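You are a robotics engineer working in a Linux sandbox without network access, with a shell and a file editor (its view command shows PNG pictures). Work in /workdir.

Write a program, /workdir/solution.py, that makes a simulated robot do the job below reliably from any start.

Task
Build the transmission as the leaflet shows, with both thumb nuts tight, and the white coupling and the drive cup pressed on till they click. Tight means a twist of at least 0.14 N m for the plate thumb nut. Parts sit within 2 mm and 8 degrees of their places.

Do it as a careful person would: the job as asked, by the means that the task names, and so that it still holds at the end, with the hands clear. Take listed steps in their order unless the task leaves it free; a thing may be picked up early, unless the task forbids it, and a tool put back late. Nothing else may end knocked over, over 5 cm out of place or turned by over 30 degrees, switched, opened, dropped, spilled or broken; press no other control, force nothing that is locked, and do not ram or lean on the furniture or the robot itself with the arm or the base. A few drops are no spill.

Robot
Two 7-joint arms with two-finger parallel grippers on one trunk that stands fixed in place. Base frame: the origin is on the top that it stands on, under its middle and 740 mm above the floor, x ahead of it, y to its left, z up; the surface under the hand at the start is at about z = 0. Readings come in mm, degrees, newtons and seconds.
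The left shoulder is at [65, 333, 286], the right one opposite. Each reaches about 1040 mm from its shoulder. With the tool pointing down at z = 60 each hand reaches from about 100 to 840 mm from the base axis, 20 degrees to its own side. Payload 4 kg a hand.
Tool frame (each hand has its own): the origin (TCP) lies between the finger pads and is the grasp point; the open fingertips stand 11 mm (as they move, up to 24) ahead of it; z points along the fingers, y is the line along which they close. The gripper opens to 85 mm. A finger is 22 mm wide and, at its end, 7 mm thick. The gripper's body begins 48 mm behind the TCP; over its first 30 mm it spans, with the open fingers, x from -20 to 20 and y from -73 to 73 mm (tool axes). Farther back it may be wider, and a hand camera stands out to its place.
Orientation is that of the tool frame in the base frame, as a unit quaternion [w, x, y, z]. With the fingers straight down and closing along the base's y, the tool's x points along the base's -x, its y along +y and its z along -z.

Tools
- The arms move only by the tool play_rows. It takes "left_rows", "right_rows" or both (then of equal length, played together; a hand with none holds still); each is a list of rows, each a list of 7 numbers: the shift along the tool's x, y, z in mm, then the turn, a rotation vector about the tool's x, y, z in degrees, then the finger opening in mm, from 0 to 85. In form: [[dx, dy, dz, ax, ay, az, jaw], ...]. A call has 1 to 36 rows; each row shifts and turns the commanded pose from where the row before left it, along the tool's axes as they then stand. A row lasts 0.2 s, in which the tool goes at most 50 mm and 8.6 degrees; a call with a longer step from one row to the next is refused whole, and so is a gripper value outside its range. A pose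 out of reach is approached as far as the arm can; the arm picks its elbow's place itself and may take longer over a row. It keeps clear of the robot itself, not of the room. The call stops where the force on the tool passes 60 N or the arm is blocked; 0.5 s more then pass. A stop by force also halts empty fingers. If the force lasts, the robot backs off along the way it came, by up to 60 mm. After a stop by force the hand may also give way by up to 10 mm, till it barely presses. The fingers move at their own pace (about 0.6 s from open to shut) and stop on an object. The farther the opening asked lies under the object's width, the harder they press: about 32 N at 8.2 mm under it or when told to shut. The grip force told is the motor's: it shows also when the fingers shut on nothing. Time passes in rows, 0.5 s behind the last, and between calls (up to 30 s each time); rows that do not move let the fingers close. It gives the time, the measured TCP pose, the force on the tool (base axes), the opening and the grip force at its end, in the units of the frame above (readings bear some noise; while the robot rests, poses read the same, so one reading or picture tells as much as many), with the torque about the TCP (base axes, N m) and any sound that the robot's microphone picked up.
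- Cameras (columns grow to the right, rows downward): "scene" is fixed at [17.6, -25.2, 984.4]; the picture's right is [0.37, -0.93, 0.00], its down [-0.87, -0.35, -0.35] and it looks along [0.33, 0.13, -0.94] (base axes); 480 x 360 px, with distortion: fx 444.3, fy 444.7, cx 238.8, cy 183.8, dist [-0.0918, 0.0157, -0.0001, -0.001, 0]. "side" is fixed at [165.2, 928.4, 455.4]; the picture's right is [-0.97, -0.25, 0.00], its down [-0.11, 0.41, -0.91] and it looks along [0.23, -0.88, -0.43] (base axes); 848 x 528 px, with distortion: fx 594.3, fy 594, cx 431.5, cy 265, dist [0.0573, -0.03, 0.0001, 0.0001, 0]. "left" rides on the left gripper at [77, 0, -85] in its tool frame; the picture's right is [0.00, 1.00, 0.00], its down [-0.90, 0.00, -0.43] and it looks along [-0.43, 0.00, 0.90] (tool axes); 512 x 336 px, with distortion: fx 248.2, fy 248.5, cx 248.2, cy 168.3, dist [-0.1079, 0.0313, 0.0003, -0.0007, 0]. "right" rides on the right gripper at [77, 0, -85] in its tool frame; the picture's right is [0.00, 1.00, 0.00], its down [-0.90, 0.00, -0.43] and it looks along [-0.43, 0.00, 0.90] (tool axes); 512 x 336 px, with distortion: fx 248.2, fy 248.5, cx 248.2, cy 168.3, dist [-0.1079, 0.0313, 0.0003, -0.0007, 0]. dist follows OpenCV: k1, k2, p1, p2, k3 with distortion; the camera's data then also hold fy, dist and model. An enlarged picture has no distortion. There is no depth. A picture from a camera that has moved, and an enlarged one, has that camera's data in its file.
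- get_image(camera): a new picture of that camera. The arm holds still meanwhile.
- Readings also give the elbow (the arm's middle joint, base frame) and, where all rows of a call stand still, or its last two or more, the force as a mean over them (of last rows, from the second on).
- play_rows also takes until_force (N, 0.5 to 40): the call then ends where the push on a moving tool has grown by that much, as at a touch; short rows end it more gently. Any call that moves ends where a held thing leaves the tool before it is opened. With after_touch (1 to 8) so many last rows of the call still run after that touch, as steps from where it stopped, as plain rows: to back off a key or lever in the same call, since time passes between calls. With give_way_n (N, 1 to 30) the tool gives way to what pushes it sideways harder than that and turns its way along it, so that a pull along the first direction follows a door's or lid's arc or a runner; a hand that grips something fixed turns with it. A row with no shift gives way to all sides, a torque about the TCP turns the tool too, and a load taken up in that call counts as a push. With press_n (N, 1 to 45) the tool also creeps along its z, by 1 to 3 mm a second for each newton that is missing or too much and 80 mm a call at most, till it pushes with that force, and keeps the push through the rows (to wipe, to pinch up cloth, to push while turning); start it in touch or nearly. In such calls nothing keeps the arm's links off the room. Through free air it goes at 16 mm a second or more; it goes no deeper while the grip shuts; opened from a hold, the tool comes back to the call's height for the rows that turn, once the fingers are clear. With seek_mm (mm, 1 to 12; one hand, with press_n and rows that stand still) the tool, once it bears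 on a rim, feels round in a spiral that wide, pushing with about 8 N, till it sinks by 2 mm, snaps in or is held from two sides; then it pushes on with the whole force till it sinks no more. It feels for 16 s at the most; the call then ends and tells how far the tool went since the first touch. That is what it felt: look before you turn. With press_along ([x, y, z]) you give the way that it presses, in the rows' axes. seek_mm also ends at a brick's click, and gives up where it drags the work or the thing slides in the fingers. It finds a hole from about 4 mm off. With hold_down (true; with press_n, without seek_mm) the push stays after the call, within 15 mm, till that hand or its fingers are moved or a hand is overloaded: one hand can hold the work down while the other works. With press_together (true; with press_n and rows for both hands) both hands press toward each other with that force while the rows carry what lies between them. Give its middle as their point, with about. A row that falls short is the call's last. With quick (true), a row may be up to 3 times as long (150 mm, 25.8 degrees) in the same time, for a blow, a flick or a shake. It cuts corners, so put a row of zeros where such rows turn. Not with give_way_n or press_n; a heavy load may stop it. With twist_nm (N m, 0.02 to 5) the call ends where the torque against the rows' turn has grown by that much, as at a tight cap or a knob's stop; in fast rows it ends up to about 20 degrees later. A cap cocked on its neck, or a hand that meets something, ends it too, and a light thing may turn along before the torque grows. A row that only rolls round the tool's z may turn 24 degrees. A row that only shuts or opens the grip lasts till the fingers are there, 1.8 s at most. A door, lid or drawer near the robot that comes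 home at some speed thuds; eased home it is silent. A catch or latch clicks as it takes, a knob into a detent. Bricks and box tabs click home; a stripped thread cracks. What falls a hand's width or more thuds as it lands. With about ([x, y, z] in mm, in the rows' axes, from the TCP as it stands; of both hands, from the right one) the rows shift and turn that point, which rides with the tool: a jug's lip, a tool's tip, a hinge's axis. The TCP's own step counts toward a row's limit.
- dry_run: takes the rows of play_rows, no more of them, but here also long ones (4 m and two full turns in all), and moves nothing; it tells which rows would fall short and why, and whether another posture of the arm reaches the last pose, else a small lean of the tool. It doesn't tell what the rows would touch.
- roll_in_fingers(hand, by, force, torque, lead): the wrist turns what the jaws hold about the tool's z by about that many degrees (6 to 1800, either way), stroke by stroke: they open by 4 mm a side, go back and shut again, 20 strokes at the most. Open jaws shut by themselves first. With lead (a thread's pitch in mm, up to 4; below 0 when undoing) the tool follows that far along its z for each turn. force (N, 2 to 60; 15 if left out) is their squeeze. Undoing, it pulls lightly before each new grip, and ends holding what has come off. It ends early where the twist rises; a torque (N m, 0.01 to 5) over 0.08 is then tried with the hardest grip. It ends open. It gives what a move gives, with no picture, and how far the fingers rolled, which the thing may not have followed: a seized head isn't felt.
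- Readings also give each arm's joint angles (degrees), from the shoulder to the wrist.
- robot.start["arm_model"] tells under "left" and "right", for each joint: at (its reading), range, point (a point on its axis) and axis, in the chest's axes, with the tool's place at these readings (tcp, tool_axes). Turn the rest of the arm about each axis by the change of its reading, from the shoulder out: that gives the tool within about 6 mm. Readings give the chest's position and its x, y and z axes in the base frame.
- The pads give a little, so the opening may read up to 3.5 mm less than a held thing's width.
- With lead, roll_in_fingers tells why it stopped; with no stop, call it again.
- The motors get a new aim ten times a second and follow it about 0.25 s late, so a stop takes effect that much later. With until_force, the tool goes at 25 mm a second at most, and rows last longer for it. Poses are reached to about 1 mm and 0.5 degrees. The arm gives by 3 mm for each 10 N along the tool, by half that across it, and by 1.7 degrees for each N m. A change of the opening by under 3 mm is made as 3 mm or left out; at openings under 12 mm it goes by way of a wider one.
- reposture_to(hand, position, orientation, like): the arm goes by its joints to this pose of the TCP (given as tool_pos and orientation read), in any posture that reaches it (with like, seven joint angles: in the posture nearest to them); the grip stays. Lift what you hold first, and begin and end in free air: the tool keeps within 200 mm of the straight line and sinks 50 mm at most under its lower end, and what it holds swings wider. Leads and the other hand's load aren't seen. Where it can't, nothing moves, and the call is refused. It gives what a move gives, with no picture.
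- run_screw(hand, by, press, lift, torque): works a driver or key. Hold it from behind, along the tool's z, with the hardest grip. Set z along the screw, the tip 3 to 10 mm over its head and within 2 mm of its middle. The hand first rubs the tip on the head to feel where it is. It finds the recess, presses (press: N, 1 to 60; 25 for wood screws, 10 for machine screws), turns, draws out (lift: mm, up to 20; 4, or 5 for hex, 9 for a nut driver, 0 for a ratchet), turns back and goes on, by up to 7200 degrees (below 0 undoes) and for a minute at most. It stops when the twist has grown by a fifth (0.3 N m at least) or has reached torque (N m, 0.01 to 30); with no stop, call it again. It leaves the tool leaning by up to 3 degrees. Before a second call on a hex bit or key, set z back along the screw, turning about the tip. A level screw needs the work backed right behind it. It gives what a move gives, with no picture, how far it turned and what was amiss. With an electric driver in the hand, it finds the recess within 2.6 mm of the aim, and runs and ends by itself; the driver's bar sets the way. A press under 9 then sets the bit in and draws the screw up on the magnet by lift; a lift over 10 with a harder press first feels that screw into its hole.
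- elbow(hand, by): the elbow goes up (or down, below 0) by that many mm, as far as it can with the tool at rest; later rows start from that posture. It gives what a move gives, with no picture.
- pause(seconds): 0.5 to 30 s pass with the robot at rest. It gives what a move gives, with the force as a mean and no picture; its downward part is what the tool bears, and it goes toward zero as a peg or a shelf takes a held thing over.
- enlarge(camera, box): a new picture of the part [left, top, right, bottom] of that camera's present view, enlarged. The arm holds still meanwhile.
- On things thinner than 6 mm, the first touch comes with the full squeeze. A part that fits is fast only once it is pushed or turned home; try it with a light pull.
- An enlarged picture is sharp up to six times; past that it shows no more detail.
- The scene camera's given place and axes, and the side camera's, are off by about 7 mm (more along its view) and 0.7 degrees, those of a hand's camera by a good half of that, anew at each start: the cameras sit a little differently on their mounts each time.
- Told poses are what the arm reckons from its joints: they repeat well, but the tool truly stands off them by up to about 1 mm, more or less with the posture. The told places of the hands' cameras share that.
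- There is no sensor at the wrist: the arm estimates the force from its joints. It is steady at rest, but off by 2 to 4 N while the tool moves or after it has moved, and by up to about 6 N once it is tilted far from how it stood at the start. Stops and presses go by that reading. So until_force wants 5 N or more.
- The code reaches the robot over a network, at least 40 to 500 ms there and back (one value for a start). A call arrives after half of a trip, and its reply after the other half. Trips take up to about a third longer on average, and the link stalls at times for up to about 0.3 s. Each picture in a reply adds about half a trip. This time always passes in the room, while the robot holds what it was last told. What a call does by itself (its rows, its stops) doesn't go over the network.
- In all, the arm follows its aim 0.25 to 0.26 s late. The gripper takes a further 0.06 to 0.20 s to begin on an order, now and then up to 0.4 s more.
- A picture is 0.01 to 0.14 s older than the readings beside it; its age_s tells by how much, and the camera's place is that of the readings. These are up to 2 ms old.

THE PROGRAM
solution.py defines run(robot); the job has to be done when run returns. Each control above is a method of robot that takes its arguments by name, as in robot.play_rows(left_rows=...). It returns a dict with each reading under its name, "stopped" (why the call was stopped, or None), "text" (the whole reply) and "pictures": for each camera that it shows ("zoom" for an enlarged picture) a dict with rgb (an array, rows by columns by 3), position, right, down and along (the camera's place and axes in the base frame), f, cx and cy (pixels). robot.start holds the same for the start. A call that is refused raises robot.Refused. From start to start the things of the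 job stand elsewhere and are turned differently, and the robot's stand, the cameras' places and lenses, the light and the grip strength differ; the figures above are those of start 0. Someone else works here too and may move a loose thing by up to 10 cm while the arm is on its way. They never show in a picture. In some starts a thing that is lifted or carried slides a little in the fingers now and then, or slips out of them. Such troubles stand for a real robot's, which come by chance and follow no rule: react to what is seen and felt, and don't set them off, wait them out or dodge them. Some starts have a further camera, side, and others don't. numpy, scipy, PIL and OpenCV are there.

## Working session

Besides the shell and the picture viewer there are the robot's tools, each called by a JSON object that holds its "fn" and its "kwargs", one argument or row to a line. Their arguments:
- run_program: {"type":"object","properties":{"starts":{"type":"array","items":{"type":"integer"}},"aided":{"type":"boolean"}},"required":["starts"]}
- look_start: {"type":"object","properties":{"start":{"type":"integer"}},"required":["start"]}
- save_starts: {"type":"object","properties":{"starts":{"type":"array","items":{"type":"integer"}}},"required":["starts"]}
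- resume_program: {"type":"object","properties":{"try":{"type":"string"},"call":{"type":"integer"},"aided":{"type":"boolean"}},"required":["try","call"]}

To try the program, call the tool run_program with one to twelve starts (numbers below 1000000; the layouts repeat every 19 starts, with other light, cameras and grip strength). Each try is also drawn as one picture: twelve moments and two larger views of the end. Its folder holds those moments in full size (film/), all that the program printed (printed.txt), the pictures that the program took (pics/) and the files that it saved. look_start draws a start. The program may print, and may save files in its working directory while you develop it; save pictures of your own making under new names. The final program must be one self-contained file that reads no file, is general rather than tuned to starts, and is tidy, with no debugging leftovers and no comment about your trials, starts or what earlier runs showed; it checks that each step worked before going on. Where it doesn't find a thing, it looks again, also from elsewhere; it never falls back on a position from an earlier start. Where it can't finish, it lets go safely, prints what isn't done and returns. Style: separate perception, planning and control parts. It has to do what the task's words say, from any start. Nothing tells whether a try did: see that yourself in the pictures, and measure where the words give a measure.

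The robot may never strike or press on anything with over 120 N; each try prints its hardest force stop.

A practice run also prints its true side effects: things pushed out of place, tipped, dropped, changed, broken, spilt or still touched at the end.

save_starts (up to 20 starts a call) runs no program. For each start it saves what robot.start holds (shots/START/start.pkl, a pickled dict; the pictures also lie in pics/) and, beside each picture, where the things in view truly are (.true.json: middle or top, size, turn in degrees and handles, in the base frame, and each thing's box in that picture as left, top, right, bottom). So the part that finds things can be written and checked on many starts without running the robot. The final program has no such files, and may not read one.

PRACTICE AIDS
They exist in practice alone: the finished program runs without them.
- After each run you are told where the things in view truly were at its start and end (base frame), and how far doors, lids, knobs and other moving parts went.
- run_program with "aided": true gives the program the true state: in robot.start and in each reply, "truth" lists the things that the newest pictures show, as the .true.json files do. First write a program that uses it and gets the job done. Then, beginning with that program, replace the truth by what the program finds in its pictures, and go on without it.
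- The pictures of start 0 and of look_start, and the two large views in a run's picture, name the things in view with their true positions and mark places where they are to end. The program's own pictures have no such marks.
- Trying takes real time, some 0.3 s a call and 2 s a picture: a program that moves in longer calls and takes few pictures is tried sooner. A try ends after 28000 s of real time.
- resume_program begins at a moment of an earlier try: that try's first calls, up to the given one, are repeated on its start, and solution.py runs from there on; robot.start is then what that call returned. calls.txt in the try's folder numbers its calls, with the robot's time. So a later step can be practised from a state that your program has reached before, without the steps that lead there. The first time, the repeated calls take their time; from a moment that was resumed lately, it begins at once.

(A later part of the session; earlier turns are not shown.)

```bash
cd /workdir; cat src/f_grasp.py src/e_plan.py
```

```text
# ======================================================================================
# Planning: free room and routes
# ======================================================================================

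PARKED = np.array([0.0, -10, 0, 68, 0, 62, 0])
PIN_RADIUS = 3.8  # studs and shafts are so thin that they would pass between the points of the hand
AMPLE_ROOM, LEAST_ROOM = 18.0, 10.0  # round the arm on its way
TRAVEL_HEIGHT = 100.0  # of the lowest point of hand and load; the finished transmission is lower


def arm_solids(chain, joints):
    """An arm at rest, as the other one has to keep clear of it."""
    tool, points, _ = chain.forward(joints)
    bones = ((points[1], points[3], 60), (points[3], points[5], 58), (points[5], tool[:3, 3], 80))
    return [post(radius, -50, np.linalg.norm(end - start) + 40, along(start, end)) for start, end, radius in bones]


def rough_place(tool):
    return *np.round(tool[:3, 3] / 20), *np.round(40 * tool[:3, 1:3].ravel())


class Room:
    """The free room of one arm, with one loose part or one slot's part left out."""

    def __init__(self, scene, hand, chain, other_arm, without=None):
        self.chain, self.column, self.failed = chain, COLUMNS[hand], scene.failed
        walls = [box((-900, -2000, -800), (2000, scene.right, 2000)), box((-900, scene.left, -800), (2000, 2000, 2000)),
                 box((scene.far + 20, -2000, -800), (2000, 2000, 2000))]
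        self.hard = walls + other_arm + [solid for solid in scene.fixtures() if solid is not self.column]
        self.ground = scene.mats + [box((-900, -2000, -50), (2000, 2000, 0))]
        self.built, self.barred = scene.assembly(without), set()
        self.things = [part for part in scene.loose if part is not without] + scene.clutter + scene.leads
        self.pins = np.array([apply(solid.pose, (x, y, z)) for solid in self.built + self.things
                              for x, y, radius, z0, z1 in solid.shape.cylinders if radius < PIN_RADIUS
                              for z in (z0 + radius, z1 - radius)])

    def link_gap(self, postures):
        """How far the arm's links stay from everything, over several postures."""
        joints = np.array([self.chain.forward(posture) for posture in postures], dtype=object)
        tools, points = np.stack(joints[:, 0]), np.stack(joints[:, 1])
        flange = tools[:, :3, 3] - 190 * tools[:, :3, 2]
        upper = np.vstack(np.linspace(points[:, 1], points[:, 3], 9)[2:])
        lower = np.vstack([*np.linspace(points[:, 3], points[:, 5], 8), *np.linspace(points[:, 5], flange, 4)])
        return min(gap(np.vstack([upper, lower]), self.hard + self.ground + self.built + self.things, 54),
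                   gap(lower, [self.column], 50))

    def hand_cost(self, tool, opening, width):
        """A price for how near the hand comes to things on its way down and as it shuts; None if too near."""
        spread = apply(tool, hand_points(opening))
        closing = np.vstack([spread, apply(tool, hand_points(width))])
        if gap(closing, self.ground + self.built) < 0.8:
            return None
        if gap(self.pins, [Solid(finger_shape(jaw), tool) for jaw in (opening, width)]) < PIN_RADIUS:
            return None
        swept = np.vstack([closing] + [spread + (0, 0, rise) for rise in (14, 35, 70)])
        things, hard = gap(swept, self.things), gap(swept, self.hard + [self.column])
        if things < 1.5 or hard < 8 or gap(swept, self.built) < 0.8:
            return None
        repeats = sum((tool[:3, 1] @ other[:3, 1]) ** 8 for other in self.failed
                      if np.linalg.norm((tool - other)[:3, 3]) < 20)
        return max(0, 8 - things) / 2.5 + max(0, 30 - hard) / 8 + 3 * repeats

    def worth_trying(self, tool, width):
        """A quick test: the fingertips are over the ground, and the arm hasn't failed to stand about there."""
        tips = grid((-PAD_HALF_WIDTH, PAD_HALF_WIDTH), (-width / 2 - 8, width / 2 + 8), [fingertip(width)])
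        return rough_place(tool) not in self.barred and gap(apply(tool, tips), self.ground) > 0.8

    def posture(self, tool, near=None):
        """The joint angles for a tool pose and a price for them, or None if the arm can't stand so."""
        joints = self.chain.solve(tool, near)
        if joints is None or (room := self.link_gap([joints])) < 5:
            self.barred.add(rough_place(tool))
            return None
        return joints, max(0, 14 - self.chain.margin(joints)) / 5 + max(0, 30 - room) / 10

    def everything(self):
        return self.hard + [self.column] + self.ground + self.built + self.things

    def stand(self, tool, outline):
        """The joint angles for a tool pose in free air, or None."""
        found = self.posture(tool) if gap(apply(tool, outline), self.everything()) > 10 else None
        return found[0] if found else None

    def hand_gap(self, postures, outline):
        """How far the points of hand and load stay from everything, over several postures."""
        tools = [self.chain.forward(posture)[0] for posture in postures]
        return gap(np.vstack([apply(tool, outline) for tool in tools]), self.everything())

    def passable(self, start, end, outline, room):
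        """Whether the straight way between two postures leaves room for arm, hand and load."""
        postures = np.linspace(start, end, math.ceil(abs(end - start).max() / 5) + 2)
        at_ends = min(self.hand_gap([start, end], outline), self.link_gap([start, end]))
        return min(self.hand_gap(postures, outline), self.link_gap(postures)) > min(room, at_ends - 2)

    def detours(self, start, end, outline):
        """Postures over and inward of the straight way between two others."""
        vias = [PARKED]
        for share, rise in itertools.product((0.5, 0, 1), (60, 150, 260)):
            between = start + share * (end - start)
            tool = shift(z=rise) @ self.chain.forward(between)[0]
            inward = (330, 0.55 * self.column.pose[1, 3], tool[2, 3]) - tool[:3, 3]
            for pull in (0, 0.5, 1):
                found = self.posture(shift(*(pull * inward)) @ tool, between)
                vias += [found[0]] if found and found[1] < 3 else []
        return [via for via in vias if self.hand_gap([via], outline) > 20]

    def route(self, start, end, outline):
        """The postures by which the arm gets from one to another: with ample room if it can, else with less."""
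        if self.passable(start, end, outline, AMPLE_ROOM):
            return [end]
        nodes = [start, *self.detours(start, end, outline), end]
        free = cache(lambda a, b, room: self.passable(nodes[a], nodes[b], outline, room))
        ways = [list(itertools.pairwise((0, *via, len(nodes) - 1))) for count in (0, 1, 2)
                for via in itertools.permutations(range(1, len(nodes) - 1), count)]
        ways.sort(key=lambda legs: sum(20 + abs(nodes[a] - nodes[b])[:6].max() for a, b in legs))
        for room, legs in itertools.product((AMPLE_ROOM, LEAST_ROOM), ways):
            if all(free(*leg, room) for leg in (legs[0], *legs[::-1])):
                return [nodes[b] for _, b in legs]
        raise NoWay("there is no free way for the arm")


# ======================================================================================
# Planning: where to look from
# ======================================================================================

def camera_at(camera, position, tilt=0.0, yaw=180.0):
    """The tool's pose, fingers down, that puts its camera at a position."""
    facing = turn("z", yaw) @ turn("y", tilt) @ TOOL_DOWN
    return shift(*(position - (facing @ camera.mount)[:3, 3])) @ facing


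def survey_poses(hand, camera):
    """Poses from which a hand's camera sees its half of the table."""
    side = np.sign(COLUMNS[hand].pose[1, 3])
    return [camera_at(camera, (x, side * y, 420), tilt)
            for x, y, tilt in ((460, 330, 13), (460, 110, 13), (300, 110, 0), (310, 330, 0))]


def poses_round(camera, place, away, height):
    """Poses from which a hand's camera sees a place, from several sides."""
    return [camera_at(camera, apply(shift(*place[:2]) @ turn("z", yaw), (-away, 0, height)), 0, yaw)
            for yaw in (180, 100, 260, 20, 140, 220, 60, 300)]


def calibration_poses(hand, base):
    """Poses that show the base from several sides and distances."""
    side = np.sign(COLUMNS[hand].pose[1, 3])
    return [shift(base[0, 3] + off, base[1, 3] + 0.7 * off, z) @ turn("z", 180 + side * yaw) @ TOOL_DOWN
            for yaw, off, z in ((-90, 0, 135), (0, 0, 200), (0, 30, 135), (0, -40, 135), (90, 0, 135), (170, 0, 135))]


def lookouts(room, camera, hover, outline, riders, hiders, points):
    """Two poses near a hover pose from which the camera shows points well, and from different sides."""
    middle, choices = points.mean(0), []
    upright = frame(Rotation.align_vectors([(0, 0, -1)], [hover[:3, 2]])[0].as_matrix() @ hover[:3, :3], hover[:3, 3])
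    offsets = [(0, 0)] + [(reach * math.cos(a), reach * math.sin(a))
                          for reach in (45, 75, 110) for a in np.radians(range(0, 360, 30))]
    for (pose, worth), offset in itertools.product(((hover, 1), (shift(z=30) @ upright, 0.5)), offsets):
        tool = shift(*offset) @ pose
        shown = camera.would_show(points, tool, hiders + [Solid(rider.shape, tool @ rider.pose) for rider in riders])
        choices.append((worth * shown ** 2 / (1 + math.hypot(*offset) / 200), tool))
    chosen = []
    for _ in range(2):
        def merit(choice):
            rays = [unit((tool @ camera.mount)[:3, 3] - middle) for tool in (choice[1], *chosen)]
            return choice[0] * min(angle_between(*rays), 22) if chosen else choice[0]

        free = (tool for _, tool in sorted(choices, key=merit, reverse=True) if room.stand(tool, outline) is not None)
        chosen += itertools.islice(free, 1)
    if len(chosen) < 2:
        raise NoWay("there is no place to look from")
    return chosen[::-1]


# ======================================================================================
# Planning: grips and transfers
# ======================================================================================

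HANDY = (250, 0, 0)   # the place that both hands reach best
DRAGS = (24, 48, 80)  # how far a part may be drawn at a time


@dataclass(eq=False)
class Grip:
    tool: np.ndarray  # in the part's frame
    width: float
    tilt: float
    cost: float


def pad_places(tilt):
    """Where a part's axis may leave the pads: how far beside their middle, and how far behind their tips."""
    if abs(tilt) < 22:
        return [(0, 0)]
    cos, sin, places = math.cos(math.radians(tilt)) + 1e-9, math.sin(math.radians(tilt)), []
    for depth in (3.5, 5.5, 8, 11.5, 15):  # by which the pads' leading corner passes the axis
        beside = min(depth / cos, 2 * PAD_HALF_WIDTH)
        places.append((math.copysign(1, tilt) * (beside - PAD_HALF_WIDTH), (depth - beside * cos) / abs(sin)))
    return places


@cache
def grips(kind):
    """The ways to hold a kind of part, the best first."""
    if kind is PLATE:
        return [Grip(shift(x) @ turn("z", way) @ TOOL_DOWN @ shift(z=-fingertip(56) - rise), 56, 0, rise + abs(x) / 5)
                for x in (0, 30, -30) for rise in (0, 2, 4) for way in (0, 180)]
    found = []
    tilts = (0, 5, -5, 10, -10, 15, -15, 22, -22, 30, -30, 40, -40, 50, -50, 60, -60, 75, -75, 90, -90)
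    for (rank, (z0, z1, width)), tilt, share in itertools.product(enumerate(kind.zones), tilts, (1, 0.7, 1.5)):
        tip, axis = fingertip(width), grid([0], [0], np.arange(z0, z1, 0.25) + 0.125)
        lowest = z1 - min(share * kind.hold, z1 - z0)
        for beside, behind in pad_places(tilt):
            tool = shift(z=lowest) @ turn("y", tilt) @ TOOL_DOWN @ shift(beside, 0, behind - tip)
            local = apply(inverse(tool), axis)
            depth = np.minimum(PAD_HALF_WIDTH - abs(local[:, 0]), tip - local[:, 2])
            contact = 0.25 * (depth > 0).sum()
            if contact < 0.55 * kind.hold or depth.max() < 2.4 or share > 1 and not tilt:
                continue
            cost = abs(tilt) / (12 if tilt > 0 else 8) + 4 * max(0, 1 - contact / kind.hold) + 1.5 * rank
            cost += max(0, min(6, kind.hold) - depth.max()) / 3 + 0.2 * (share > 1)
            found.append(Grip(tool, width, tilt, cost))
            if not kind.reversible and 30 <= abs(tilt) <= 60:
                found.append(Grip(shift(z=z0 + z1) @ turn("x", 180) @ tool, width, 180 - abs(tilt), cost + 6))
    clear = [grip for grip in found if kind.shape.distance(apply(grip.tool, hand_points(grip.width + 3))).min() > 0]
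    return sorted(clear, key=lambda grip: grip.cost)


def fall(kind, tilt):
    """How far over the table a kind may be let go with a lean. Only squat parts may fall a little."""
    return 0 if kind.height > 22 or kind is PLATE else 3 if tilt else 6


@cache
def righting_grips(kind):
    """The grips with which a kind can be stood on the table."""
    return [grip for grip in grips(kind)
            if abs(grip.tilt) <= 60 and apply(grip.tool, hand_points(grip.width + 8))[:, 2].min() > 1 - fall(kind, 0)]


@dataclass(eq=False)
class Stance:
    """How the hand stands at a part's pose, and over it."""
    part: np.ndarray
    opening: float
    rise: float
    joints: np.ndarray
    cost: float


@dataclass(eq=False)
class Transfer:
    """Which hand takes which part, and how. Without a slot, the part is only moved for a better grip."""
    hand: str
    part: Part
    grip: Grip
    pick: Stance
    place: Stance
    slot: Slot
    cost: float


def spins(pose, kind):
    """The poses that a part can't be told from, as far as they offer a grip from above."""
    if kind is PLATE:
        return [pose]
    ends = [end for end in (pose, end_for_end(pose, kind)) if lean(end) < 105] if kind.reversible else [pose]
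    return [spun_like(end, turn("y", -90) if lean(end) > 10 else np.eye(4)) @ turn("z", angle)
            for end in ends for angle in range(0, 360, 15)]


def alike(part, model):
    """Of the poses that a part can't be told from, the one that is turned most like a model."""
    pose = part.pose
    if part.kind is PLATE:
        return pose
    if part.kind.reversible and pose[:3, 2] @ model[:3, 2] < 0:
        pose = end_for_end(pose, part.kind)
    return spun_like(pose, model)


def centred(pose, grip):
    """A part's pose in the tool's frame, after the pads have pushed it into their middle."""
    planned = inverse(grip.tool)
    error = untwist(pose @ grip.tool)
    return twist(error * (1, 0, 1, 0, 1, 0)) @ planned


def best_stance(room, kind, poses, grip, openings, near, mouth=0.0):
    """The cheapest way to stand at one of a part's poses with a grip, or None."""
    best = None
    for pose in poses:
        tool = pose @ grip.tool
        if lean(tool) < 88 or not room.worth_trying(tool, grip.width) or (found := room.posture(tool)) is None:
            continue
        joints, cost = found
        cost += abs(joints[6] - near[6]) / 250 + (180 - lean(tool)) / 40
        if best and cost >= best.cost:
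            continue
        costs = [(price + 0.7 * k, opening) for k, opening in enumerate(openings)
                 if (price := room.hand_cost(tool, opening, grip.width)) is not None]
        lowest = min(apply(tool, hand_points(openings[0]))[:, 2].min(), Solid(kind.shape, pose).corners()[:, 2].min())
        rise = max(TRAVEL_HEIGHT - lowest, mouth + 25 - pose[2, 3])
        if costs and (above := room.posture(shift(z=rise) @ tool, joints)):
            cost += min(costs)[0] + above[1] / 2
            if best is None or cost < best.cost:
                best = Stance(pose, min(costs)[1], rise, above[0], cost)
    return best


def free_spots(scene, most=4):
    """Bare places on the table or a mat, far from other things and within easy reach."""
    places = grid(np.arange(140, 460, 20), np.arange(-300, 301, 20), [0])
    around = scene.floor(places[:, None] + circle(26, 0)[::8, :3])
    places[:, 2] = scene.floor(places)
    room = np.min([solid.distance(places + (0, 0, 3)) for solid in scene.obstacles()], 0)
    room[np.ptp(around, axis=1) > 0] = 0
    worth, spots = np.minimum(room, 50) - np.linalg.norm((places - HANDY) / (12, 25, 4), axis=1), []
    for k in np.argsort(-worth):
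        if room[k] > 24 and all(np.linalg.norm(places[k] - spot) > 70 for spot in spots):
            spots.append(places[k])
    return [shift(*spot) for spot in spots[:most]]


def resting_poses(kind, scene, tilt):
    """The poses in which a kind may be let go at free spots, to rest with a lean."""
    pose = turn("y", tilt) @ shift(*-kind.shape.middle)
    pose = shift(z=fall(kind, tilt) - apply(pose, kind.shape.edges[:, :3])[:, 2].min()) @ pose
    poses = [spot @ turn("z", way) @ pose for spot in free_spots(scene) for way in range(0, 360, 30)]
    return [pose @ turn("z", spin) for pose in poses for spin in (0, 180)[:1 + bool(tilt)]
            if gap(apply(pose, kind.shape.edges[::3, :3]), scene.obstacles()) > 5]


def plan_transfer(scene, slot, rooms, postures, busy):
    """The cheapest transfer of a loose part into a slot. Where there is none, one to a free spot that brings
    it nearer to upright or within better reach, or else None. rooms(hand, part) gives an arm's free room."""
    kind, seat = slot.kind, shift(z=slot.kind.drop) @ slot.pose(scene.base)
    parts, rooms = scene.at_hand(kind), cache(rooms)
    if not parts:
        raise Trouble(f"no {kind.name} is in sight")

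    def pick_at(pose, grip, hand, part):
        openings = [min(grip.width + extra, FULL_OPENING) for extra in (16, 9)]
        return best_stance(rooms(hand, part), kind, spins(pose, kind), grip, openings, postures[hand])

    @cache
    def pick_with(grip, hand, part):
        return pick_at(part.pose, grip, hand, part)

    def leads_on(pose):
        return any(pick_at(pose, grip, hand, parts[0]) for grip in righting_grips(kind) for hand in postures)

    def cheapest(choices, targets, goal):
        best = None
        for grip, hand, part in itertools.product(choices, postures, parts):
            cost = grip.cost + 1.5 * (hand != busy)
            if best and cost + 1.5 >= best.cost:
                continue
            pick = pick_with(grip, hand, part)
            if pick is None or best and cost + pick.cost >= best.cost:
                continue
            place = best_stance(rooms(hand, part), kind, targets, grip, [grip.width + 8], pick.joints, slot.mouth)
            if place and (best is None or cost + pick.cost + place.cost < best.cost):
                best = Transfer(hand, part, grip, pick, place, goal, cost + pick.cost + place.cost)
        return best

    plan = cheapest([grip for grip in grips(kind) if abs(grip.tilt) <= kind.most_tilt], spins(seat, kind), slot)
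    plan = plan or cheapest(righting_grips(kind), resting_poses(kind, scene, 0), None)
    for tilt in kind.topples:
        plan = plan or cheapest(grips(kind), resting_poses(kind, scene, tilt), None)
    for tilt in kind.rests:
        if not plan and 35 < tilt < min(100, max(lean(part.pose) for part in parts) + 20):
            plan = cheapest(grips(kind), list(filter(leads_on, resting_poses(kind, scene, tilt))), None)
    return plan


@dataclass(eq=False)
class Visit:
    """Which hand goes to a part, and how it meets it: to one in a slot, or to a loose one that it draws some way."""
    hand: str
    grip: Grip
    place: Stance
    slot: Slot = None
    way: np.ndarray = None


def fingertips_on(height, tilt=0):
    """The shut fingers, standing on something of a height; with a tilt, on their lower corner."""
    corner = shift(PAD_HALF_WIDTH * np.sign(tilt), 0, -fingertip(0))
    return Grip(shift(z=height) @ turn("y", tilt) @ TOOL_DOWN @ corner, 0, tilt, 0)


def plan_visit(scene, slot, rooms, postures, busy):
    """The cheapest way to stand straight over a slot's part: round a nut, with shut fingers
    on cup or coupling, and well clear of anything else."""
    kind, visits = slot.kind, []
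    grip, opening = fingertips_on(kind.height if kind in FASTENED else TRAVEL_HEIGHT - slot.z), 0
    if kind is NUT:
        grip, opening = grips(NUT)[0], grips(NUT)[0].width + 8
    for hand, joints in postures.items():
        if place := best_stance(rooms(hand, slot), kind, spins(slot.pose(scene.base), kind), grip, [opening], joints):
            visits.append(Visit(hand, grip, place, slot))
    if not visits:
        raise Trouble(f"the {slot.name} is out of reach")
    return min(visits, key=lambda visit: visit.place.cost + 2.5 * (visit.hand != busy))


def ways_out(scene, part):
    """The shifts that take a part into no other thing, in the order of the free room that they give it."""
    rims, found = apply(part.pose, part.shape.edges[::3, :3]), []
    others = [solid for solid in scene.obstacles() if solid is not part]
    limits = [min(gap(rims, [solid]), 2) - 2 for solid in others]
    for way in np.vstack([length * circle(1, 0)[:, :3] for length in DRAGS]):
        swept = np.vstack([rims + share * way for share in (0.2, 0.45, 0.7, 1)])
        if all(gap(swept, [solid]) > limit for solid, limit in zip(others, limits)):
            room = sum(min(gap(rims + way, [solid]), solid.shape.size / 3) for solid in others)
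            found.append((room - math.dist(part.middle + way, HANDY) / 10 - np.linalg.norm(way) / 8, way))
    return [way for _, way in sorted(found, key=lambda entry: -entry[0])]


def drag_holds(part, way):
    """The places at which fingertips can draw a part along, each with their tilt. A plate has pockets to hook into."""
    if part.kind is PLATE:
        pockets = apply(part.pose, grid(sorted(POCKETS, key=abs), [0], [PLATE_THICKNESS]))
        return list(itertools.product(pockets, (25, -25)))
    columns = [part.middle + ahead * unit(way) + grid(span(6, 3), span(6, 3), span(30, 1)) for ahead in (0, 4, 8)]
    tops = [(*column.mean(0)[:2], column[part.distance(column) < 1, 2].max(initial=0)) for column in columns]
    return list(itertools.product(tops, (0, 25)))


def plan_drag(scene, part, rooms, postures):
    """How to draw a part that can't be gripped toward free room, under the shut fingertips."""
    for way, hand in itertools.product(ways_out(scene, part)[:8], postures):
        room = rooms(hand, part)
        for spot, tilt in drag_holds(part, way):
            grip, poses = fingertips_on(0, tilt), [shift(*spot) @ turn("z", angle) for angle in range(0, 360, 15)]
            place = best_stance(room, part.kind, poses, grip, [0], postures[hand])
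            if place and best_stance(room, part.kind, [shift(*way) @ place.part], grip, [0], place.joints):
                return Visit(hand, grip, place, way=way)
    raise Trouble(f"the {part.kind.name} is out of reach")
# ======================================================================================
# Planning: reach
# ======================================================================================

class Chain:
    """The kinematics of one arm."""

    def __init__(self, start, hand):
        model, chest = start["arm_model"][hand], np.array(start["chest position"], float)
        self.zero, self.limits = np.array(model["at"], float), np.array(model["range"], float)
        self.points, self.axes = np.array(model["point"]) + chest, unit(np.array(model["axis"], float))
        self.tool = frame(np.array(model["tool_axes"]).T, model["tcp"] + chest)
        self.crosses = [np.cross(np.eye(3), axis) for axis in self.axes]

    def forward(self, joints):
        """The tool's pose, and a point on and the direction of each joint's axis."""
        rotation, offset, points, axes = np.eye(3), np.zeros(3), [], []
        for angle, point, axis, cross in zip(np.radians(joints - self.zero), self.points, self.axes, self.crosses):
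            points.append(rotation @ point + offset)
            axes.append(rotation @ axis)
            rotation = rotation @ (np.eye(3) + math.sin(angle) * cross + (1 - math.cos(angle)) * cross @ cross)
            offset = points[-1] - rotation @ point
        return frame(rotation, offset) @ self.tool, np.array(points), np.array(axes)

    def solve(self, pose, near=None):
        """The joint angles for a tool pose with the elbow up, or None if the joints don't allow it."""
        wrist = pose[:3, 3] - WRIST_LENGTH * pose[:3, 2] - self.points[1]
        if not 230 < np.linalg.norm(wrist) < 735:
            return None
        if near is None:
            azimuth = math.degrees(math.atan2(wrist[1], wrist[0])) * self.axes[0][2]
            near = np.array([azimuth, 30, 0, 100, 0, 50, 0])
            near[6] = heading(inverse(self.forward(near)[0]) @ pose) * np.sign(self.axes[6] @ self.tool[:3, 2])
        joints = np.array(near, float)
        for _ in range(25):
            now, points, axes = self.forward(joints)
            error = np.r_[pose[:3, 3] - now[:3, 3],
                          300 * Rotation.from_matrix(pose[:3, :3] @ now[:3, :3].T).as_rotvec(),
                          -300 * math.radians(joints[2])]
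            if abs(error).max() < 0.3:
                joints = (joints + 180) % 360 - 180
                return joints if self.margin(joints) > 0 else None
            slope = np.vstack([np.cross(axes, now[:3, 3] - points).T, 300 * axes.T, 300 * np.eye(7)[2]])
            step = np.linalg.solve(slope.T @ slope + 50 * np.eye(7), slope.T @ error)
            joints += np.degrees(step / max(1, abs(step).max() / 0.5))
        return None

    def margin(self, joints):
        """How far the joints are from their ends, from a stretched elbow and from a straight wrist."""
        ends = np.minimum(joints - self.limits[:, 0], self.limits[:, 1] - joints) - (5, 5, 5, 2.5, 5, 4, 12)
        return min(ends.min(), joints[3] - 18, abs(joints[5]) - 9)
```

```bash
cd /workdir; cat src/g_arm.py; cat dev/t_debug.py
```

```text
# ======================================================================================
# Control: one arm
# ======================================================================================

TOUCH = 6.0  # N; the least push that the arm tells from its own friction


class Link:
    """The calls to the robot, the newest readings and the sounds heard lately."""

    def __init__(self, robot):
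        self.robot, self.readings, self.heard = robot, dict(robot.start), ""

    def call(self, control, **arguments):
        try:
            reply = getattr(self.robot, control)(**arguments)
        except self.robot.Refused as refusal:
            raise NoWay(f"{control} was refused: {refusal}") from None
        self.readings.update(reply)
        self.heard += str(reply.get("heard") or "")
        return reply


class Arm:
    """One arm. Its moves are reckoned from the commanded pose, about which friction scatters the true one."""

    def __init__(self, link, hand):
        self.link, self.hand = link, hand
        start = link.robot.start
        self.chain, self.camera = Chain(start, hand), Camera(start["pictures"][hand], self.told)
        self.aim, self.samples = self.pose, 1
        self.jaw = min(self.opening, FULL_OPENING)
        self.load = None  # the held part, with its pose in the tool's frame

    def reading(self, name):
        return np.array(self.link.readings[f"{self.hand}_{name}"], float)

    @property
    def told(self):
        rotation = Rotation.from_quat(np.roll(self.reading("orientation"), -1))
        return frame(rotation.as_matrix(), self.reading("tool_pos"))

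    @property
    def pose(self):
        return shift(*self.camera.bias) @ self.told

    @property
    def joints(self):
        return self.reading("joint angles")

    @property
    def opening(self):
        return float(self.reading("grip_width"))

    def riders(self, tool=np.eye(4)):
        """The fingers and the held part."""
        fingers = Solid(finger_shape(self.opening), tool)
        return [fingers, part_at(self.load.kind, tool @ self.load.pose)] if self.load else [fingers]

    def outline(self):
        """Points on the hand and the held part, in the tool's frame."""
        points = [hand_points(round(min(self.opening, FULL_OPENING)))[::4]]
        points += [apply(self.load.pose, self.load.shape.edges[::5, :3])] if self.load else []
        return np.vstack(points)

    def arrive(self, goal=None):
        """Averages the measured pose into the commanded one; without a goal, the two are taken to agree."""
        if goal is None or np.linalg.norm((self.pose - goal)[:3, 3]) > 2:
            self.aim, self.samples = self.pose, 1
        else:
            self.samples = min(self.samples + 1, 5)
            self.aim = goal @ twist(untwist(inverse(goal) @ self.pose) / self.samples)

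    def play(self, rows, **options):
        rows = [[float(value) for value in row] + [float(self.jaw)] for row in rows]
        return self.link.call("play_rows", **{f"{self.hand}_rows": rows}, **options)

    def move(self, goal, stride=40.0, **options):
        """Goes straight to a pose. Returns why the move was stopped, or None."""
        whole = untwist(inverse(self.aim) @ goal)
        count = max(1, math.ceil(max(np.linalg.norm(whole[:3]) / stride, np.linalg.norm(whole[3:]) / 8)))
        poses = [twist(whole * k / count) for k in range(count + 1)]
        rows = [untwist(inverse(a) @ b) for a, b in zip(poses, poses[1:])]
        stops = (self.play(rows[first:first + 36], **options)["stopped"] for first in range(0, count, 36))
        stopped = next(filter(None, stops), None)
        self.arrive(None if stopped else goal)
        return stopped

    def go(self, goal, stride=40.0):
        """Goes straight to a pose through free air."""
        if stopped := self.move(goal, stride):
            raise Trouble(f"the {self.hand} arm was stopped: {stopped}")

    def rise(self, height, stride=25.0):
        self.go(shift(z=height) @ self.aim, stride)

    def clear(self):
        """Goes straight up till the hand and its load are over everything on the table."""
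        height = TRAVEL_HEIGHT - apply(self.aim, self.outline())[:, 2].min()
        if height > 1:
            self.rise(height, 15)

    def feel(self, goal, stride=2.0):
        """Goes straight to a pose, or till it touches something. Returns whether it did."""
        return bool(self.move(goal, stride, until_force=TOUCH))

    def press(self, force, rows=np.zeros((3, 6)), **options):
        """Pushes straight down with a force through the rows."""
        reply = self.play(rows, press_n=force, press_along=(-self.pose[2, :3]).tolist(), **options)
        self.arrive()
        return reply

    def swing(self, goal, joints):
        """Goes to a pose by the joints."""
        quaternion = np.roll(Rotation.from_matrix(goal[:3, :3]).as_quat(), 1)
        reply = self.link.call("reposture_to", hand=self.hand, position=(goal[:3, 3] - self.camera.bias).tolist(),
                               orientation=quaternion.tolist(), like=joints.tolist())
        self.samples = 1
        self.arrive(goal)
        if reply["stopped"]:
            raise Trouble(f"the {self.hand} arm was stopped: {reply['stopped']}")

    def roll(self, degrees, torque):
        """Screws what is between the fingers on. Returns whether it got tight."""
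        reply = self.link.call("roll_in_fingers", hand=self.hand, by=degrees, force=15, torque=torque, lead=PITCH)
        self.arrive()
        if reply["stopped"] and "torque asked" not in reply["stopped"]:
            raise Trouble(f"the turning was stopped: {reply['stopped']}")
        return bool(reply["stopped"])

    def set_jaw(self, opening):
        self.jaw = min(max(opening, 0.0), FULL_OPENING)
        self.play([np.zeros(6)])

    def picture(self, box, see_load=False):
        reply = self.link.call("enlarge", camera=self.hand, box=[int(round(value)) for value in box])
        self.camera.learn(reply["pictures"]["zoom"], self.told)
        view = View(reply["pictures"]["zoom"], self.camera)
        view.blockers = self.riders(view.tool)[:1 if see_load else None]
        return view

    def look_at(self, points, see_load=False):
        return self.picture(self.camera.box_around(points, self.pose), see_load)


# ======================================================================================
# Control: both arms, travel and looking round
# ======================================================================================

SURVEY_BOXES = ((80, 0, 256, 116), (240, 0, 416, 116), (80, 104, 256, 220), (240, 104, 416, 220))


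class Crew:
    """Both arms, of which one works while the other is parked."""

    def __init__(self, robot, scene):
        self.link, self.scene = Link(robot), scene
        self.arms = {hand: Arm(self.link, hand) for hand in COLUMNS}
        self.busy = None

    def room(self, hand, without=None):
        other = next(arm for arm in self.arms.values() if arm.hand != hand)
        return Room(self.scene, hand, self.arms[hand].chain, arm_solids(other.chain, PARKED), without)

    def postures(self):
        return {hand: arm.joints if hand == self.busy else PARKED for hand, arm in self.arms.items()}

    def begin(self):
        """Lifts both hands high over the table and parks the right one."""
        for arm in self.arms.values():
            arm.rise(max(0, 330 - arm.aim[2, 3]))
        self.swing(self.arms["right"], PARKED)
        self.busy = "left"

    def engage(self, hand):
        if self.busy != hand:
            self.park()
        self.busy = hand
        return self.arms[hand]

    def park(self):
        if self.busy:
            arm = self.arms[self.busy]
            self.travel(arm, arm.chain.forward(PARKED)[0], PARKED)
        self.busy = None

    def swing(self, arm, joints, goal=None, splits=2):
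        """Goes straight in the joints' space, in two halves where the whole way is refused."""
        goal, start = arm.chain.forward(joints)[0] if goal is None else goal, arm.joints
        try:
            arm.swing(goal, joints)
        except NoWay:
            if not splits:
                raise
            self.swing(arm, (start + joints) / 2, None, splits - 1)
            self.swing(arm, joints, goal, splits - 1)

    def travel(self, arm, goal, joints):
        *vias, _ = self.room(arm.hand).route(arm.joints, joints, arm.outline())
        for via in vias:
            self.swing(arm, via)
        if abs(joints - arm.joints).max() < 25:
            arm.go(goal, 30)
        else:
            self.swing(arm, joints, goal)

    def visit(self, arm, poses):
        """Goes to each of the poses that the arm can get to, and yields there."""
        for pose in poses:
            joints = self.room(arm.hand).stand(pose, arm.outline())
            if joints is not None:
                with contextlib.suppress(NoWay):
                    self.travel(arm, pose, joints)
                    yield pose

    def tour(self, hand, poses):
        """Takes an open hand through poses, and yields its arm at each."""
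        arm = self.engage(hand)
        arm.set_jaw(FULL_OPENING)
        return (arm for _ in self.visit(arm, poses))

    def survey(self, hand, poses):
        return [arm.picture(box) for arm in self.tour(hand, poses) for box in SURVEY_BOXES]

    def sides(self, place, away, height):
        """The hand that can best look at a place from three sides, and its poses."""
        choices = {}
        for hand, arm in self.arms.items():
            room, poses = self.room(hand), poses_round(arm.camera, place, away, height)
            choices[hand] = [pose for pose in poses if room.stand(pose, hand_points(FULL_OPENING)) is not None][:3]
        return max(choices.items(), key=lambda choice: (len(choice[1]), choice[0] == self.busy))

    def survey_round(self, place):
        return self.survey(*self.sides(place, 85, 320))

    def close_up(self, points):
        place = points.mean(0)
        return [arm.look_at(points) for arm in self.tour(*self.sides(place, 120, 230 + place[2]))]

    def look(self, arm, hover, points):
        """Two close views of points, from poses near a hover pose."""
        scene = self.scene
        hiders = [solid for solid in scene.fixtures() + scene.loose if solid.distance(points.mean(0)) > 5]
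        poses = lookouts(self.room(arm.hand), arm.camera, hover, arm.outline(), arm.riders(), hiders, points)
        views = [arm.look_at(points) for _ in self.visit(arm, poses)]
        if len(views) < len(poses):
            raise NoWay("there is no free way to a place to look from")
        return views

# ---- development harness ----
import pickle, time, sys, os, base64, zlib
np.set_printoptions(precision=2, suppress=True, linewidth=200)
DBG = dict(n=0, calls=0, link=None, log=[])
def _t(): return DBG['link'].readings.get('t', 0) if DBG['link'] else 0
def say(*a): print(f'[{DBG["calls"]} t{_t():.0f}]', *a, flush=True)
def _p(T): return f'{T[:3,3]} lean {lean(T):.1f} hd {heading(T):.1f}'
_call = Link.call
def call(self, control, **a):
    DBG['link'] = self; DBG['calls'] += 1
    try: r = _call(self, control, **a)
    except Trouble as e:
        say('REFUSED', e); raise
    h = a.get('hand') or a.get('camera') or ('left' if 'left_rows' in a else 'right')
    if r.get('heard') or (r.get('stopped') and 'until_force' not in a) or control == 'roll_in_fingers': say('  ..', control, r.get('fingers rolled', ''), r.get('heard') or '', str(r.get('stopped'))[:90])
    if control != 'enlarge':
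        o = {k: v for k, v in a.items() if k not in ('left_rows', 'right_rows', 'hand', 'like', 'orientation', 'position', 'press_along')}
        rows = a.get(h + '_rows')
        extra = {k: v for k, v in r.items() if not k.startswith(('left', 'right', 'chest')) and k not in ('t', 'text', 'pictures', 'truth', 'arm_model') and v is not None}
        DBG['log'].append(f"{DBG['calls']} t{_t():.1f} {control} {h} {np.sum(rows,0)[:6] if rows else ''} {rows[0][6] if rows else ''} {o} -> {np.array(r[h+'_tool_pos'])} F{np.array(r[h+'_ft_force'])} M{np.array(r[h+'_ft_torque'])} w{r[h+'_grip_width']} {extra}")
    return r
Link.call = call
def _tr(name, p):
    T = DBG['link'].readings.get('truth') or []
    c = [t for t in T if 'centre' in t and np.linalg.norm(np.array(t['centre']) - p) < 12]
    return ' '.join(f"truth[{t['name']} d{p - np.array(t['centre'])} tilt{t.get('tilt')}]" for t in c)
def _keep(v): return dict(mount=v.camera.mount, jpg=cv2.imencode('.png', v.rgb)[1], f=v.focal, centre=v.centre, told=v.told, corr=v.camera.correction, wood=v.camera.wood, blockers=v.blockers)
def _save(tag, views, items, args=None):
    DBG['n'] += 1; ims = []
    for v in views[:4]:
        im = v.rgb.copy()
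        for sh, pose, col, hid in items:
            if pose is None: continue
            p, _, _ = v.outline(sh, pose, hid)
            for x, y in v.project(p): im[int(round(y)), int(round(x))] = col
        ims.append(cv2.resize(im, (512, 336)))
    cv2.imwrite(f'd{DBG["n"]:03d}_{tag}.jpg', np.hstack(ims)[..., ::-1], [cv2.IMWRITE_JPEG_QUALITY, 92])
    if args is not None: pickle.dump(dict(views=[_keep(v) for v in views], args=args), open(f'd{DBG["n"]:03d}_{tag}.pkl', 'wb'))
    return f'd{DBG["n"]:03d}'
def _plain(o):
    if isinstance(o, Part): return ('part', o.kind.name, o.pose, o.score)
    if isinstance(o, Solid): return ('solid', o.shape.boxes, o.shape.cylinders, o.pose)
    if isinstance(o, Scene): return ('scene', {k: _plain(v) for k, v in o.__dict__.items()})
    if isinstance(o, Slot): return ('slot', o.name, {k: v for k, v in o.__dict__.items() if k not in ('kind', 'host')})
    if isinstance(o, Kind): return ('kind', o.name)
    if isinstance(o, View): return ('view', _keep(o))
    if isinstance(o, list): return [_plain(x) for x in o]
    return o
def _unplain(o):
    K = {k.name: k for k in (*ROUND_KINDS, PLATE, BASE)}
    if isinstance(o, list): return [_unplain(x) for x in o]
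    if not (isinstance(o, tuple) and isinstance(o[0], str)): return o
    if o[0] == 'part': return part_at(K[o[1]], o[2], o[3])
    if o[0] == 'solid': return Solid(Shape(boxes=o[1], cylinders=o[2]), o[3])
    if o[0] == 'scene': return Scene(**{k: _unplain(v) for k, v in o[1].items()})
    if o[0] == 'slot':
        s = [s for s in leaflet_steps() if s.name == o[1]][0]
        for k in o[2]:
            if k not in ('x', 'z', 'mouth'): setattr(s, k, o[2][k])
        return s
    if o[0] == 'kind': return K[o[1]]
    return o
_keep0 = _keep
def _keep(v): d = _keep0(v); d['blockers'] = _plain(list(d['blockers'])); return d
_seat = find_seat
def found_quiet(): return sys._getframe(3).f_code.co_name == 'find_in_empty_slots'
G, M = (0, 255, 0), (255, 0, 255)
def wrap(name):
    def deco(after):
        f = globals()[name]
        def g(*a, **k):
            t0 = time.process_time(); before = _plain([x for x in a if not (isinstance(x, list) and x and isinstance(x[0], View)) and not callable(x) and not isinstance(x, Camera)])
            r = f(*a, **k); after(r, before, f'{time.process_time()-t0:.1f}s', *a); return r
        globals()[name] = g
    return deco
@wrap('find_again')
def _(r, b, dt, part, views, scene):
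    say('  again', part.kind.name, _save('again', views, [(part.shape, r and r.pose, G, ())], b), dt, r and f'{_p(r.pose)} moved {r.middle - part.middle} s{r.score:.2f} {_tr(0, r.middle)}')
@wrap('find_base_again')
def _(r, b, dt, views, scene, *more):
    say('  base', _save('base', views, [(BASE.shape, r and r.pose, G, ())], b), dt, r and f'{_p(r.pose)} moved {(r.pose - scene.base)[:3,3]} s{r.score:.2f}')
@wrap('find_seat')
def _(r, b, dt, slot, views, scene):
    if len(views) > 2: say('  seat', _save('seat', views[-1:], [(BASE.shape, r @ inverse(slot.pose(np.eye(4))), G, ())], b), 'vs base', (r - slot.pose(scene.base))[:3, 3], 'alone', (_seat(slot, views[-1:], scene) - r)[:3, 3])
@wrap('find_in_hand')
def _(r, b, dt, kind, expected, tool, views, *more):
    d = inverse(tool) @ r.pose; e = inverse(tool) @ expected
    say('  hand', _save('hand', views, [(kind.shape, expected, M, ()), (kind.shape, r.pose, G, ())], b), dt, 'foot', d[:3, 3], 'change', (d - e)[:3, 3], untwist(d @ inverse(e))[3:], f's{r.score:.2f}')
@wrap('find_in_slot')
def _(r, b, dt, slot, views, scene):
    if found_quiet(): return
    say('  slot', _save('slot', views, [(slot.kind.shape, r.pose, G, ())], b), dt, slot.kind.name, 'misfit', np.array(misfit(r, slot.pose(scene.base))), f's{r.score:.2f} {_tr(0, r.middle)}')
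@wrap('plan_transfer')
def _(r, b, dt, scene, slot, *more):
    if r is None: return say('NO PLAN', slot.name, dt)
    say('PLAN', slot.name, dt, r.hand, 'from', r.part.middle, f'lean {lean(r.part.pose):.0f} tilt {r.grip.tilt} w {r.grip.width} open {r.pick.opening} cost {r.cost:.1f}', '' if r.slot else 'RELAY')
@wrap('calibrate')
def _(r, b, dt, camera, views, *more):
    say('  cal', _save('cal', views, [(BASE.shape, r, G, ())]), len(views), _p(r), untwist(camera.correction), 'mount', camera.mount[:3,3], 'bias', camera.bias)
@wrap('still_there')
def _(r, b, dt, part, views, last, hiders):
    say('  there', r, f'{part.pose[:3,3]} {agreement(part.shape, part.pose, [last], hiders):.2f}/{agreement(part.shape, part.pose, views, hiders):.2f}', _save('there', [last], [(part.shape, part.pose, G, ())], b))
@wrap('plan_drag')
def _(r, b, dt, scene, part, *more):
    say('DRAG', part.kind.name, dt, r.hand, part.middle, r.way, r.grip.tilt)
@wrap('plan_visit')
def _(r, b, dt, scene, slot, *more):
    say('VISIT', slot.name, dt, r.hand)
@wrap('look_over')
def _(r, b, dt, scene, views, *more):
    DBG['n'] += 1
    old = [x[2][:3, 3] for x in b[0][1]['loose']]
    new = [p for p in scene.loose if all(np.linalg.norm(p.pose[:3, 3] - o) > 4 for o in old)]
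    say('  over', f'd{DBG["n"]:03d}', dt, len(views), 'views; missing', [k.name for k in (*ROUND_KINDS, PLATE) if scene.missing(k)], 'new', ' '.join(f"{p.kind.name} {p.middle.round()} L{lean(p.pose):.0f} s{p.score:.2f} {'T' if _tr(0, p.middle) else ''};" for p in new))
    pickle.dump(dict(views=[_keep(v) for v in views], args=b), open(f'd{DBG["n"]:03d}_over.pkl', 'wb'))
_over = Handling.over
def over(self, seat):
    r = _over(self, seat)
    if DBG.get('lastover') != DBG['calls']: say('  touch', self.kind.name, f'over {r:.1f}', (self.arm.pose @ self.arm.load.pose - seat)[:2, 3], 'F', self.arm.reading('ft_force'))
    DBG['lastover'] = DBG['calls']
    return r
Handling.over = over
_step = Job.step
def step(self, slot):
    c = self.crew
    st = dict(scene=_plain(self.scene), busy=c.busy, calls=DBG['calls'], start={k: v for k, v in DBG['start'].items() if k in ('arm_model', 'chest position')},
              arms={h: dict(corr=a.camera.correction, wood=a.camera.wood, pairs=a.camera.pairs, lens={k: v for k, v in a.camera.lens.items() if k != 'rgb'}, jaw=a.jaw) for h, a in c.arms.items()})
    pickle.dump(st, open(f'state{DBG["calls"]:04d}.pkl', 'wb'))
    try: return _step(self, slot)
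    except Trouble as e:
        DBG.setdefault('troubles', []).append(f'{DBG["calls"]}:{slot.name}:{str(e)[:70]}'); raise
Job.step = step
_run = run
def run(robot):
    try:
        DBG['start'] = robot.start
        if STATE:
            st = pickle.loads(zlib.decompress(base64.b64decode(STATE))); DBG['calls'] = st['calls']
            robot.start.update(st['start'])
            robot.start['pictures'] = {h: dict(a['lens'], rgb=np.zeros((336, 512, 3), np.uint8)) for h, a in st['arms'].items()}
            job = Job(robot); job.scene.__dict__.update(_unplain(st['scene']).__dict__); job.crew.busy = st['busy']; DBG['link'] = job.crew.link
            for h, a in job.crew.arms.items():
                d = st['arms'][h]; a.camera.correction, a.camera.wood, a.camera.pairs, a.jaw = d['corr'], d['wood'], d['pairs'][:-1], d['jaw']
                T, C = d['pairs'][-1]; a.camera.learn(dict(right=C[:3,0], down=C[:3,1], along=C[:3,2], position=C[:3,3]), T); a.arrive()
            try: job.build()
            except (Trouble, GiveUp) as e: print('Giving up', e)
            job.finish()
        else: _run(robot)
    finally:
        print(' ' * 2500); print('TROUBLES', len(DBG.get('troubles', [])), DBG.get('troubles', [])[:8], f'cpu {time.process_time():.0f}')
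        open('log.txt', 'w').write('\n'.join(DBG['log']) + '\n')
```

```bash
cd /workdir; tr -s ' ' < runs/024_start71/log.txt | cut -c1-220 | head -80; cat runs/024_start71/calls.txt | cut -c1-160 | tail -20
```

```text
1 t0.9 play_rows left [ 0. 0. 0. 0. 0. -0.] 85.0 {} -> [538.4 75.9 332.4] F[-0.1 0. 0. ] M[0. 0.01 0.01] w85.3 {}
2 t2.0 play_rows right [ 0. -0.03 -16.6 -0. -0. -0. ] 85.0 {} -> [ 452. -365.4 329.8] F[ 0.9 -0.6 0.2] M[0.13 0.11 0. ] w85.3 {}
3 t10.6 reposture_to right {} -> [ 521.7 -328.3 712. ] F[ 0.3 0.8 -0.3] M[-0.24 -0.05 -0.12] w85.3 {}
4 t11.6 play_rows left [0. 0. 0. 0. 0. 0.] 85.0 {} -> [538.3 76.1 332.3] F[-0.1 0. 0.1] M[ 0.04 -0.03 0.04] w85.3 {}
5 t19.8 reposture_to left {} -> [404.8 329.8 320.1] F[-1.8 0.3 1.2] M[-0.06 -0.31 -0.21] w85.3 {}
10 t24.9 reposture_to left {} -> [404.1 109. 320. ] F[0.7 1.1 1.3] M[-0.11 0.02 0. ] w85.3 {}
15 t29.5 play_rows left [-177.17 -0.58 -38.28 -0. -13.05 0.06] 85.0 {} -> [222.4 110.5 334.8] F[ 0.1 -0.2 1.9] M[ 0.14 -0.08 -0.07] w85.3 {}
20 t33.9 reposture_to left {} -> [294. 205.9 398.4] F[-1.7 -0.6 -0.7] M[ 0.05 -0.42 -0.1 ] w85.3 {}
21 t36.5 reposture_to left {} -> [232.7 329.8 334.6] F[-0.8 0.8 1.8] M[-0.1 -0.49 0.08] w85.3 {}
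26 t41.6 reposture_to left {} -> [520.6 328.8 712.4] F[ 1.8 0.9 -1.1] M[-0.07 -0.03 -0.22] w85.3 {}
27 t42.7 play_rows right [0. 0. 0. 0. 0. 0.] 85.0 {} -> [ 521.6 -328.6 712.1] F[ 0.1 0.7 -0.4] M[-0.24 -0.06 -0.13] w85.3 {}
28 t45.6 reposture_to right {} -> [ 404.6 -330. 320.7] F[ 1.9 0.1 -1.2] M[ 0. 0.26 -0.01] w85.3 {}
33 t50.9 reposture_to right {} -> [ 403.7 -109.8 320.6] F[ 1.4 -0.9 -1.9] M[ 0.08 0.13 -0.07] w85.3 {}
38 t55.3 play_rows right [-177.02 -0.14 -38.09 0.11 -12.93 0.11] 85.0 {} -> [ 222.9 -109.8 335.3] F[ 0.8 -1.1 -0.9] M[ 0.14 0.13 -0.01] w85.3 {}
43 t59.6 reposture_to right {} -> [ 329.4 -182.4 395.9] F[ 0. 1. -1.8] M[-0.19 -0.01 -0.02] w85.3 {}
44 t62.2 reposture_to right {} -> [ 232.7 -329.8 335.8] F[ 1. 0.3 -0.7] M[-0.01 0.14 -0.13] w85.3 {}
29 46.0 s enlarge
30 46.6 s enlarge
31 47.1 s enlarge
32 47.6 s enlarge
33 50.9 s reposture_to
34 51.2 s enlarge
35 51.7 s enlarge
36 52.3 s enlarge
37 52.8 s enlarge
38 55.3 s play_rows
39 55.6 s enlarge
40 56.2 s enlarge
41 56.6 s enlarge
42 57.1 s enlarge
43 59.6 s reposture_to
44 62.2 s reposture_to
45 62.5 s enlarge
46 63.1 s enlarge
47 63.6 s enlarge
48 64.1 s enlarge
```

```bash
cd /workdir/dev; cat reg.py; cat rp.py; ls ../runs/024_start71/pics | head -8; cat ../runs/024_start71/pics/010_zoom.json 2>/dev/null | head -c 600
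```

```text
# regression of the first survey against the truth:  reg.py RUNPREFIX...
from rp import *
import json
from multiprocessing import Pool
NAME={'sealed bearing':'bearing','pillar sleeve':'sleeve','plate thumb nut':'thumb nut'}
def truth(lay):
    T={}
    for f in glob.glob(f'/workdir/shots/{lay}/pics/*.true.json'):
        d=json.load(open(f))
        for t in (d if isinstance(d,list) else d.get('things',d)):
            if 'centre' in t: T[(t['name'],tuple(t['centre']))]=t
    return list(T.values())
def one(d):
    f=sorted(glob.glob(d+'/d00*_over.pkl'))
    if not f: return ''
    views,(scene,*_)=load(f[0]); lay=int(d.split('start')[-1])%19; T=truth(lay)
    t0=time.process_time(); look_over(scene,views); out=[]; low=[]
    for p in scene.loose:
        near=[t for t in T if np.linalg.norm(np.array(t['centre'])-p.middle)<7]
        ok=near and (p.kind.name.split()[0] in NAME.get(near[0]['name'],near[0]['name'])) or p.kind is CUP and not near
        if not ok: out.append('FALSE '+pp(p))
        elif p.score<0.42 or lean(p.pose)>10: low.append(f'{p.kind.name[:9]} {p.score:.2f}'+'L'*(lean(p.pose)>10))
    return f"{d.split('/')[-1]} lay{lay} {time.process_time()-t0:.0f}s miss {[k.name for k in (*ROUND_KINDS,PLATE) if scene.missing(k)]} {out} low: {', '.join(low)}"
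if __name__=='__main__':
    ds=[d for a in sys.argv[1:] for d in sorted(glob.glob(f'/workdir/runs/{a}*'))]
    with Pool(2) as p:
        for r in p.imap(one,ds): print(r,flush=True)
# replay helpers: load debug pkls
import sys, pickle, glob, os, time
sys.path.insert(0,'/tmp')
_src=''.join(open(f).read() for f in sorted(glob.glob('/workdir/src/*.py')))
_dbg=open('/workdir/dev/t_debug.py').read()
_dbg=_dbg[_dbg.index('def _plain'):_dbg.index('_keep0 =')]
open('/tmp/sol_all.py','w').write(_src+_dbg.replace('_plain','plain').replace('_unplain','unplain'))
from sol_all import *
import sol_all
np.set_printoptions(precision=2,suppress=True,linewidth=180)
class Cam:
    def __init__(s,d): s.correction,s.wood,s.mount=d['corr'],d['wood'],d['mount']
def view(d):
    t=d['told']; v=View(dict(rgb=cv2.imdecode(d['jpg'],1),f=d['f'],cx=d['centre'][0],cy=d['centre'][1],right=t[:3,0],down=t[:3,1],along=t[:3,2],position=t[:3,3]),Cam(d),unplain(d['blockers']))
    return v
def load(pat):
    f=sorted(glob.glob(pat if pat.endswith(('pkl','pk')) else '/workdir/runs/'+pat+'*.pkl'))[-1]
    o=pickle.load(open(f,'rb')); args=unplain(o['args'])
    args=[view(a[1]) if isinstance(a,tuple) and a[0]=='view' else a for a in args]
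    return [view(d) for d in o['views']], args
def draw(v,items,hid=()):
    im=v.rgb.copy()
    for sh,pose,col in items:
        for x,y in v.project(v.outline(sh,pose,hid)[0]): im[int(round(y)),int(round(x))]=col
    return cv2.resize(im,(512,336))
def montage(ims,cols=3,name='/tmp/a.png'):
    ims=list(ims)
    while len(ims)%cols: ims.append(np.zeros_like(ims[0]))
    cv2.imwrite(name,np.vstack([np.hstack(ims[k:k+cols]) for k in range(0,len(ims),cols)])[...,::-1])
def pp(p): return None if p is None else f'{p.kind.name} {p.middle.round(1)} L{lean(p.pose):.0f} s{p.score:.2f}'
000_left.json
000_left.png
000_right.json
000_right.png
000_scene.json
000_scene.png
000_side.json
000_side.png
{"position": [461.7, 328.8, 419.9], "right": [-0.002, -1.0, -0.0038], "down": [-0.9755, 0.0011, 0.2202], "along": [-0.2202, 0.0041, -0.9755], "f": 676.8, "cx": 486.9, "cy": 184.8, "age_s": 0.1}
```

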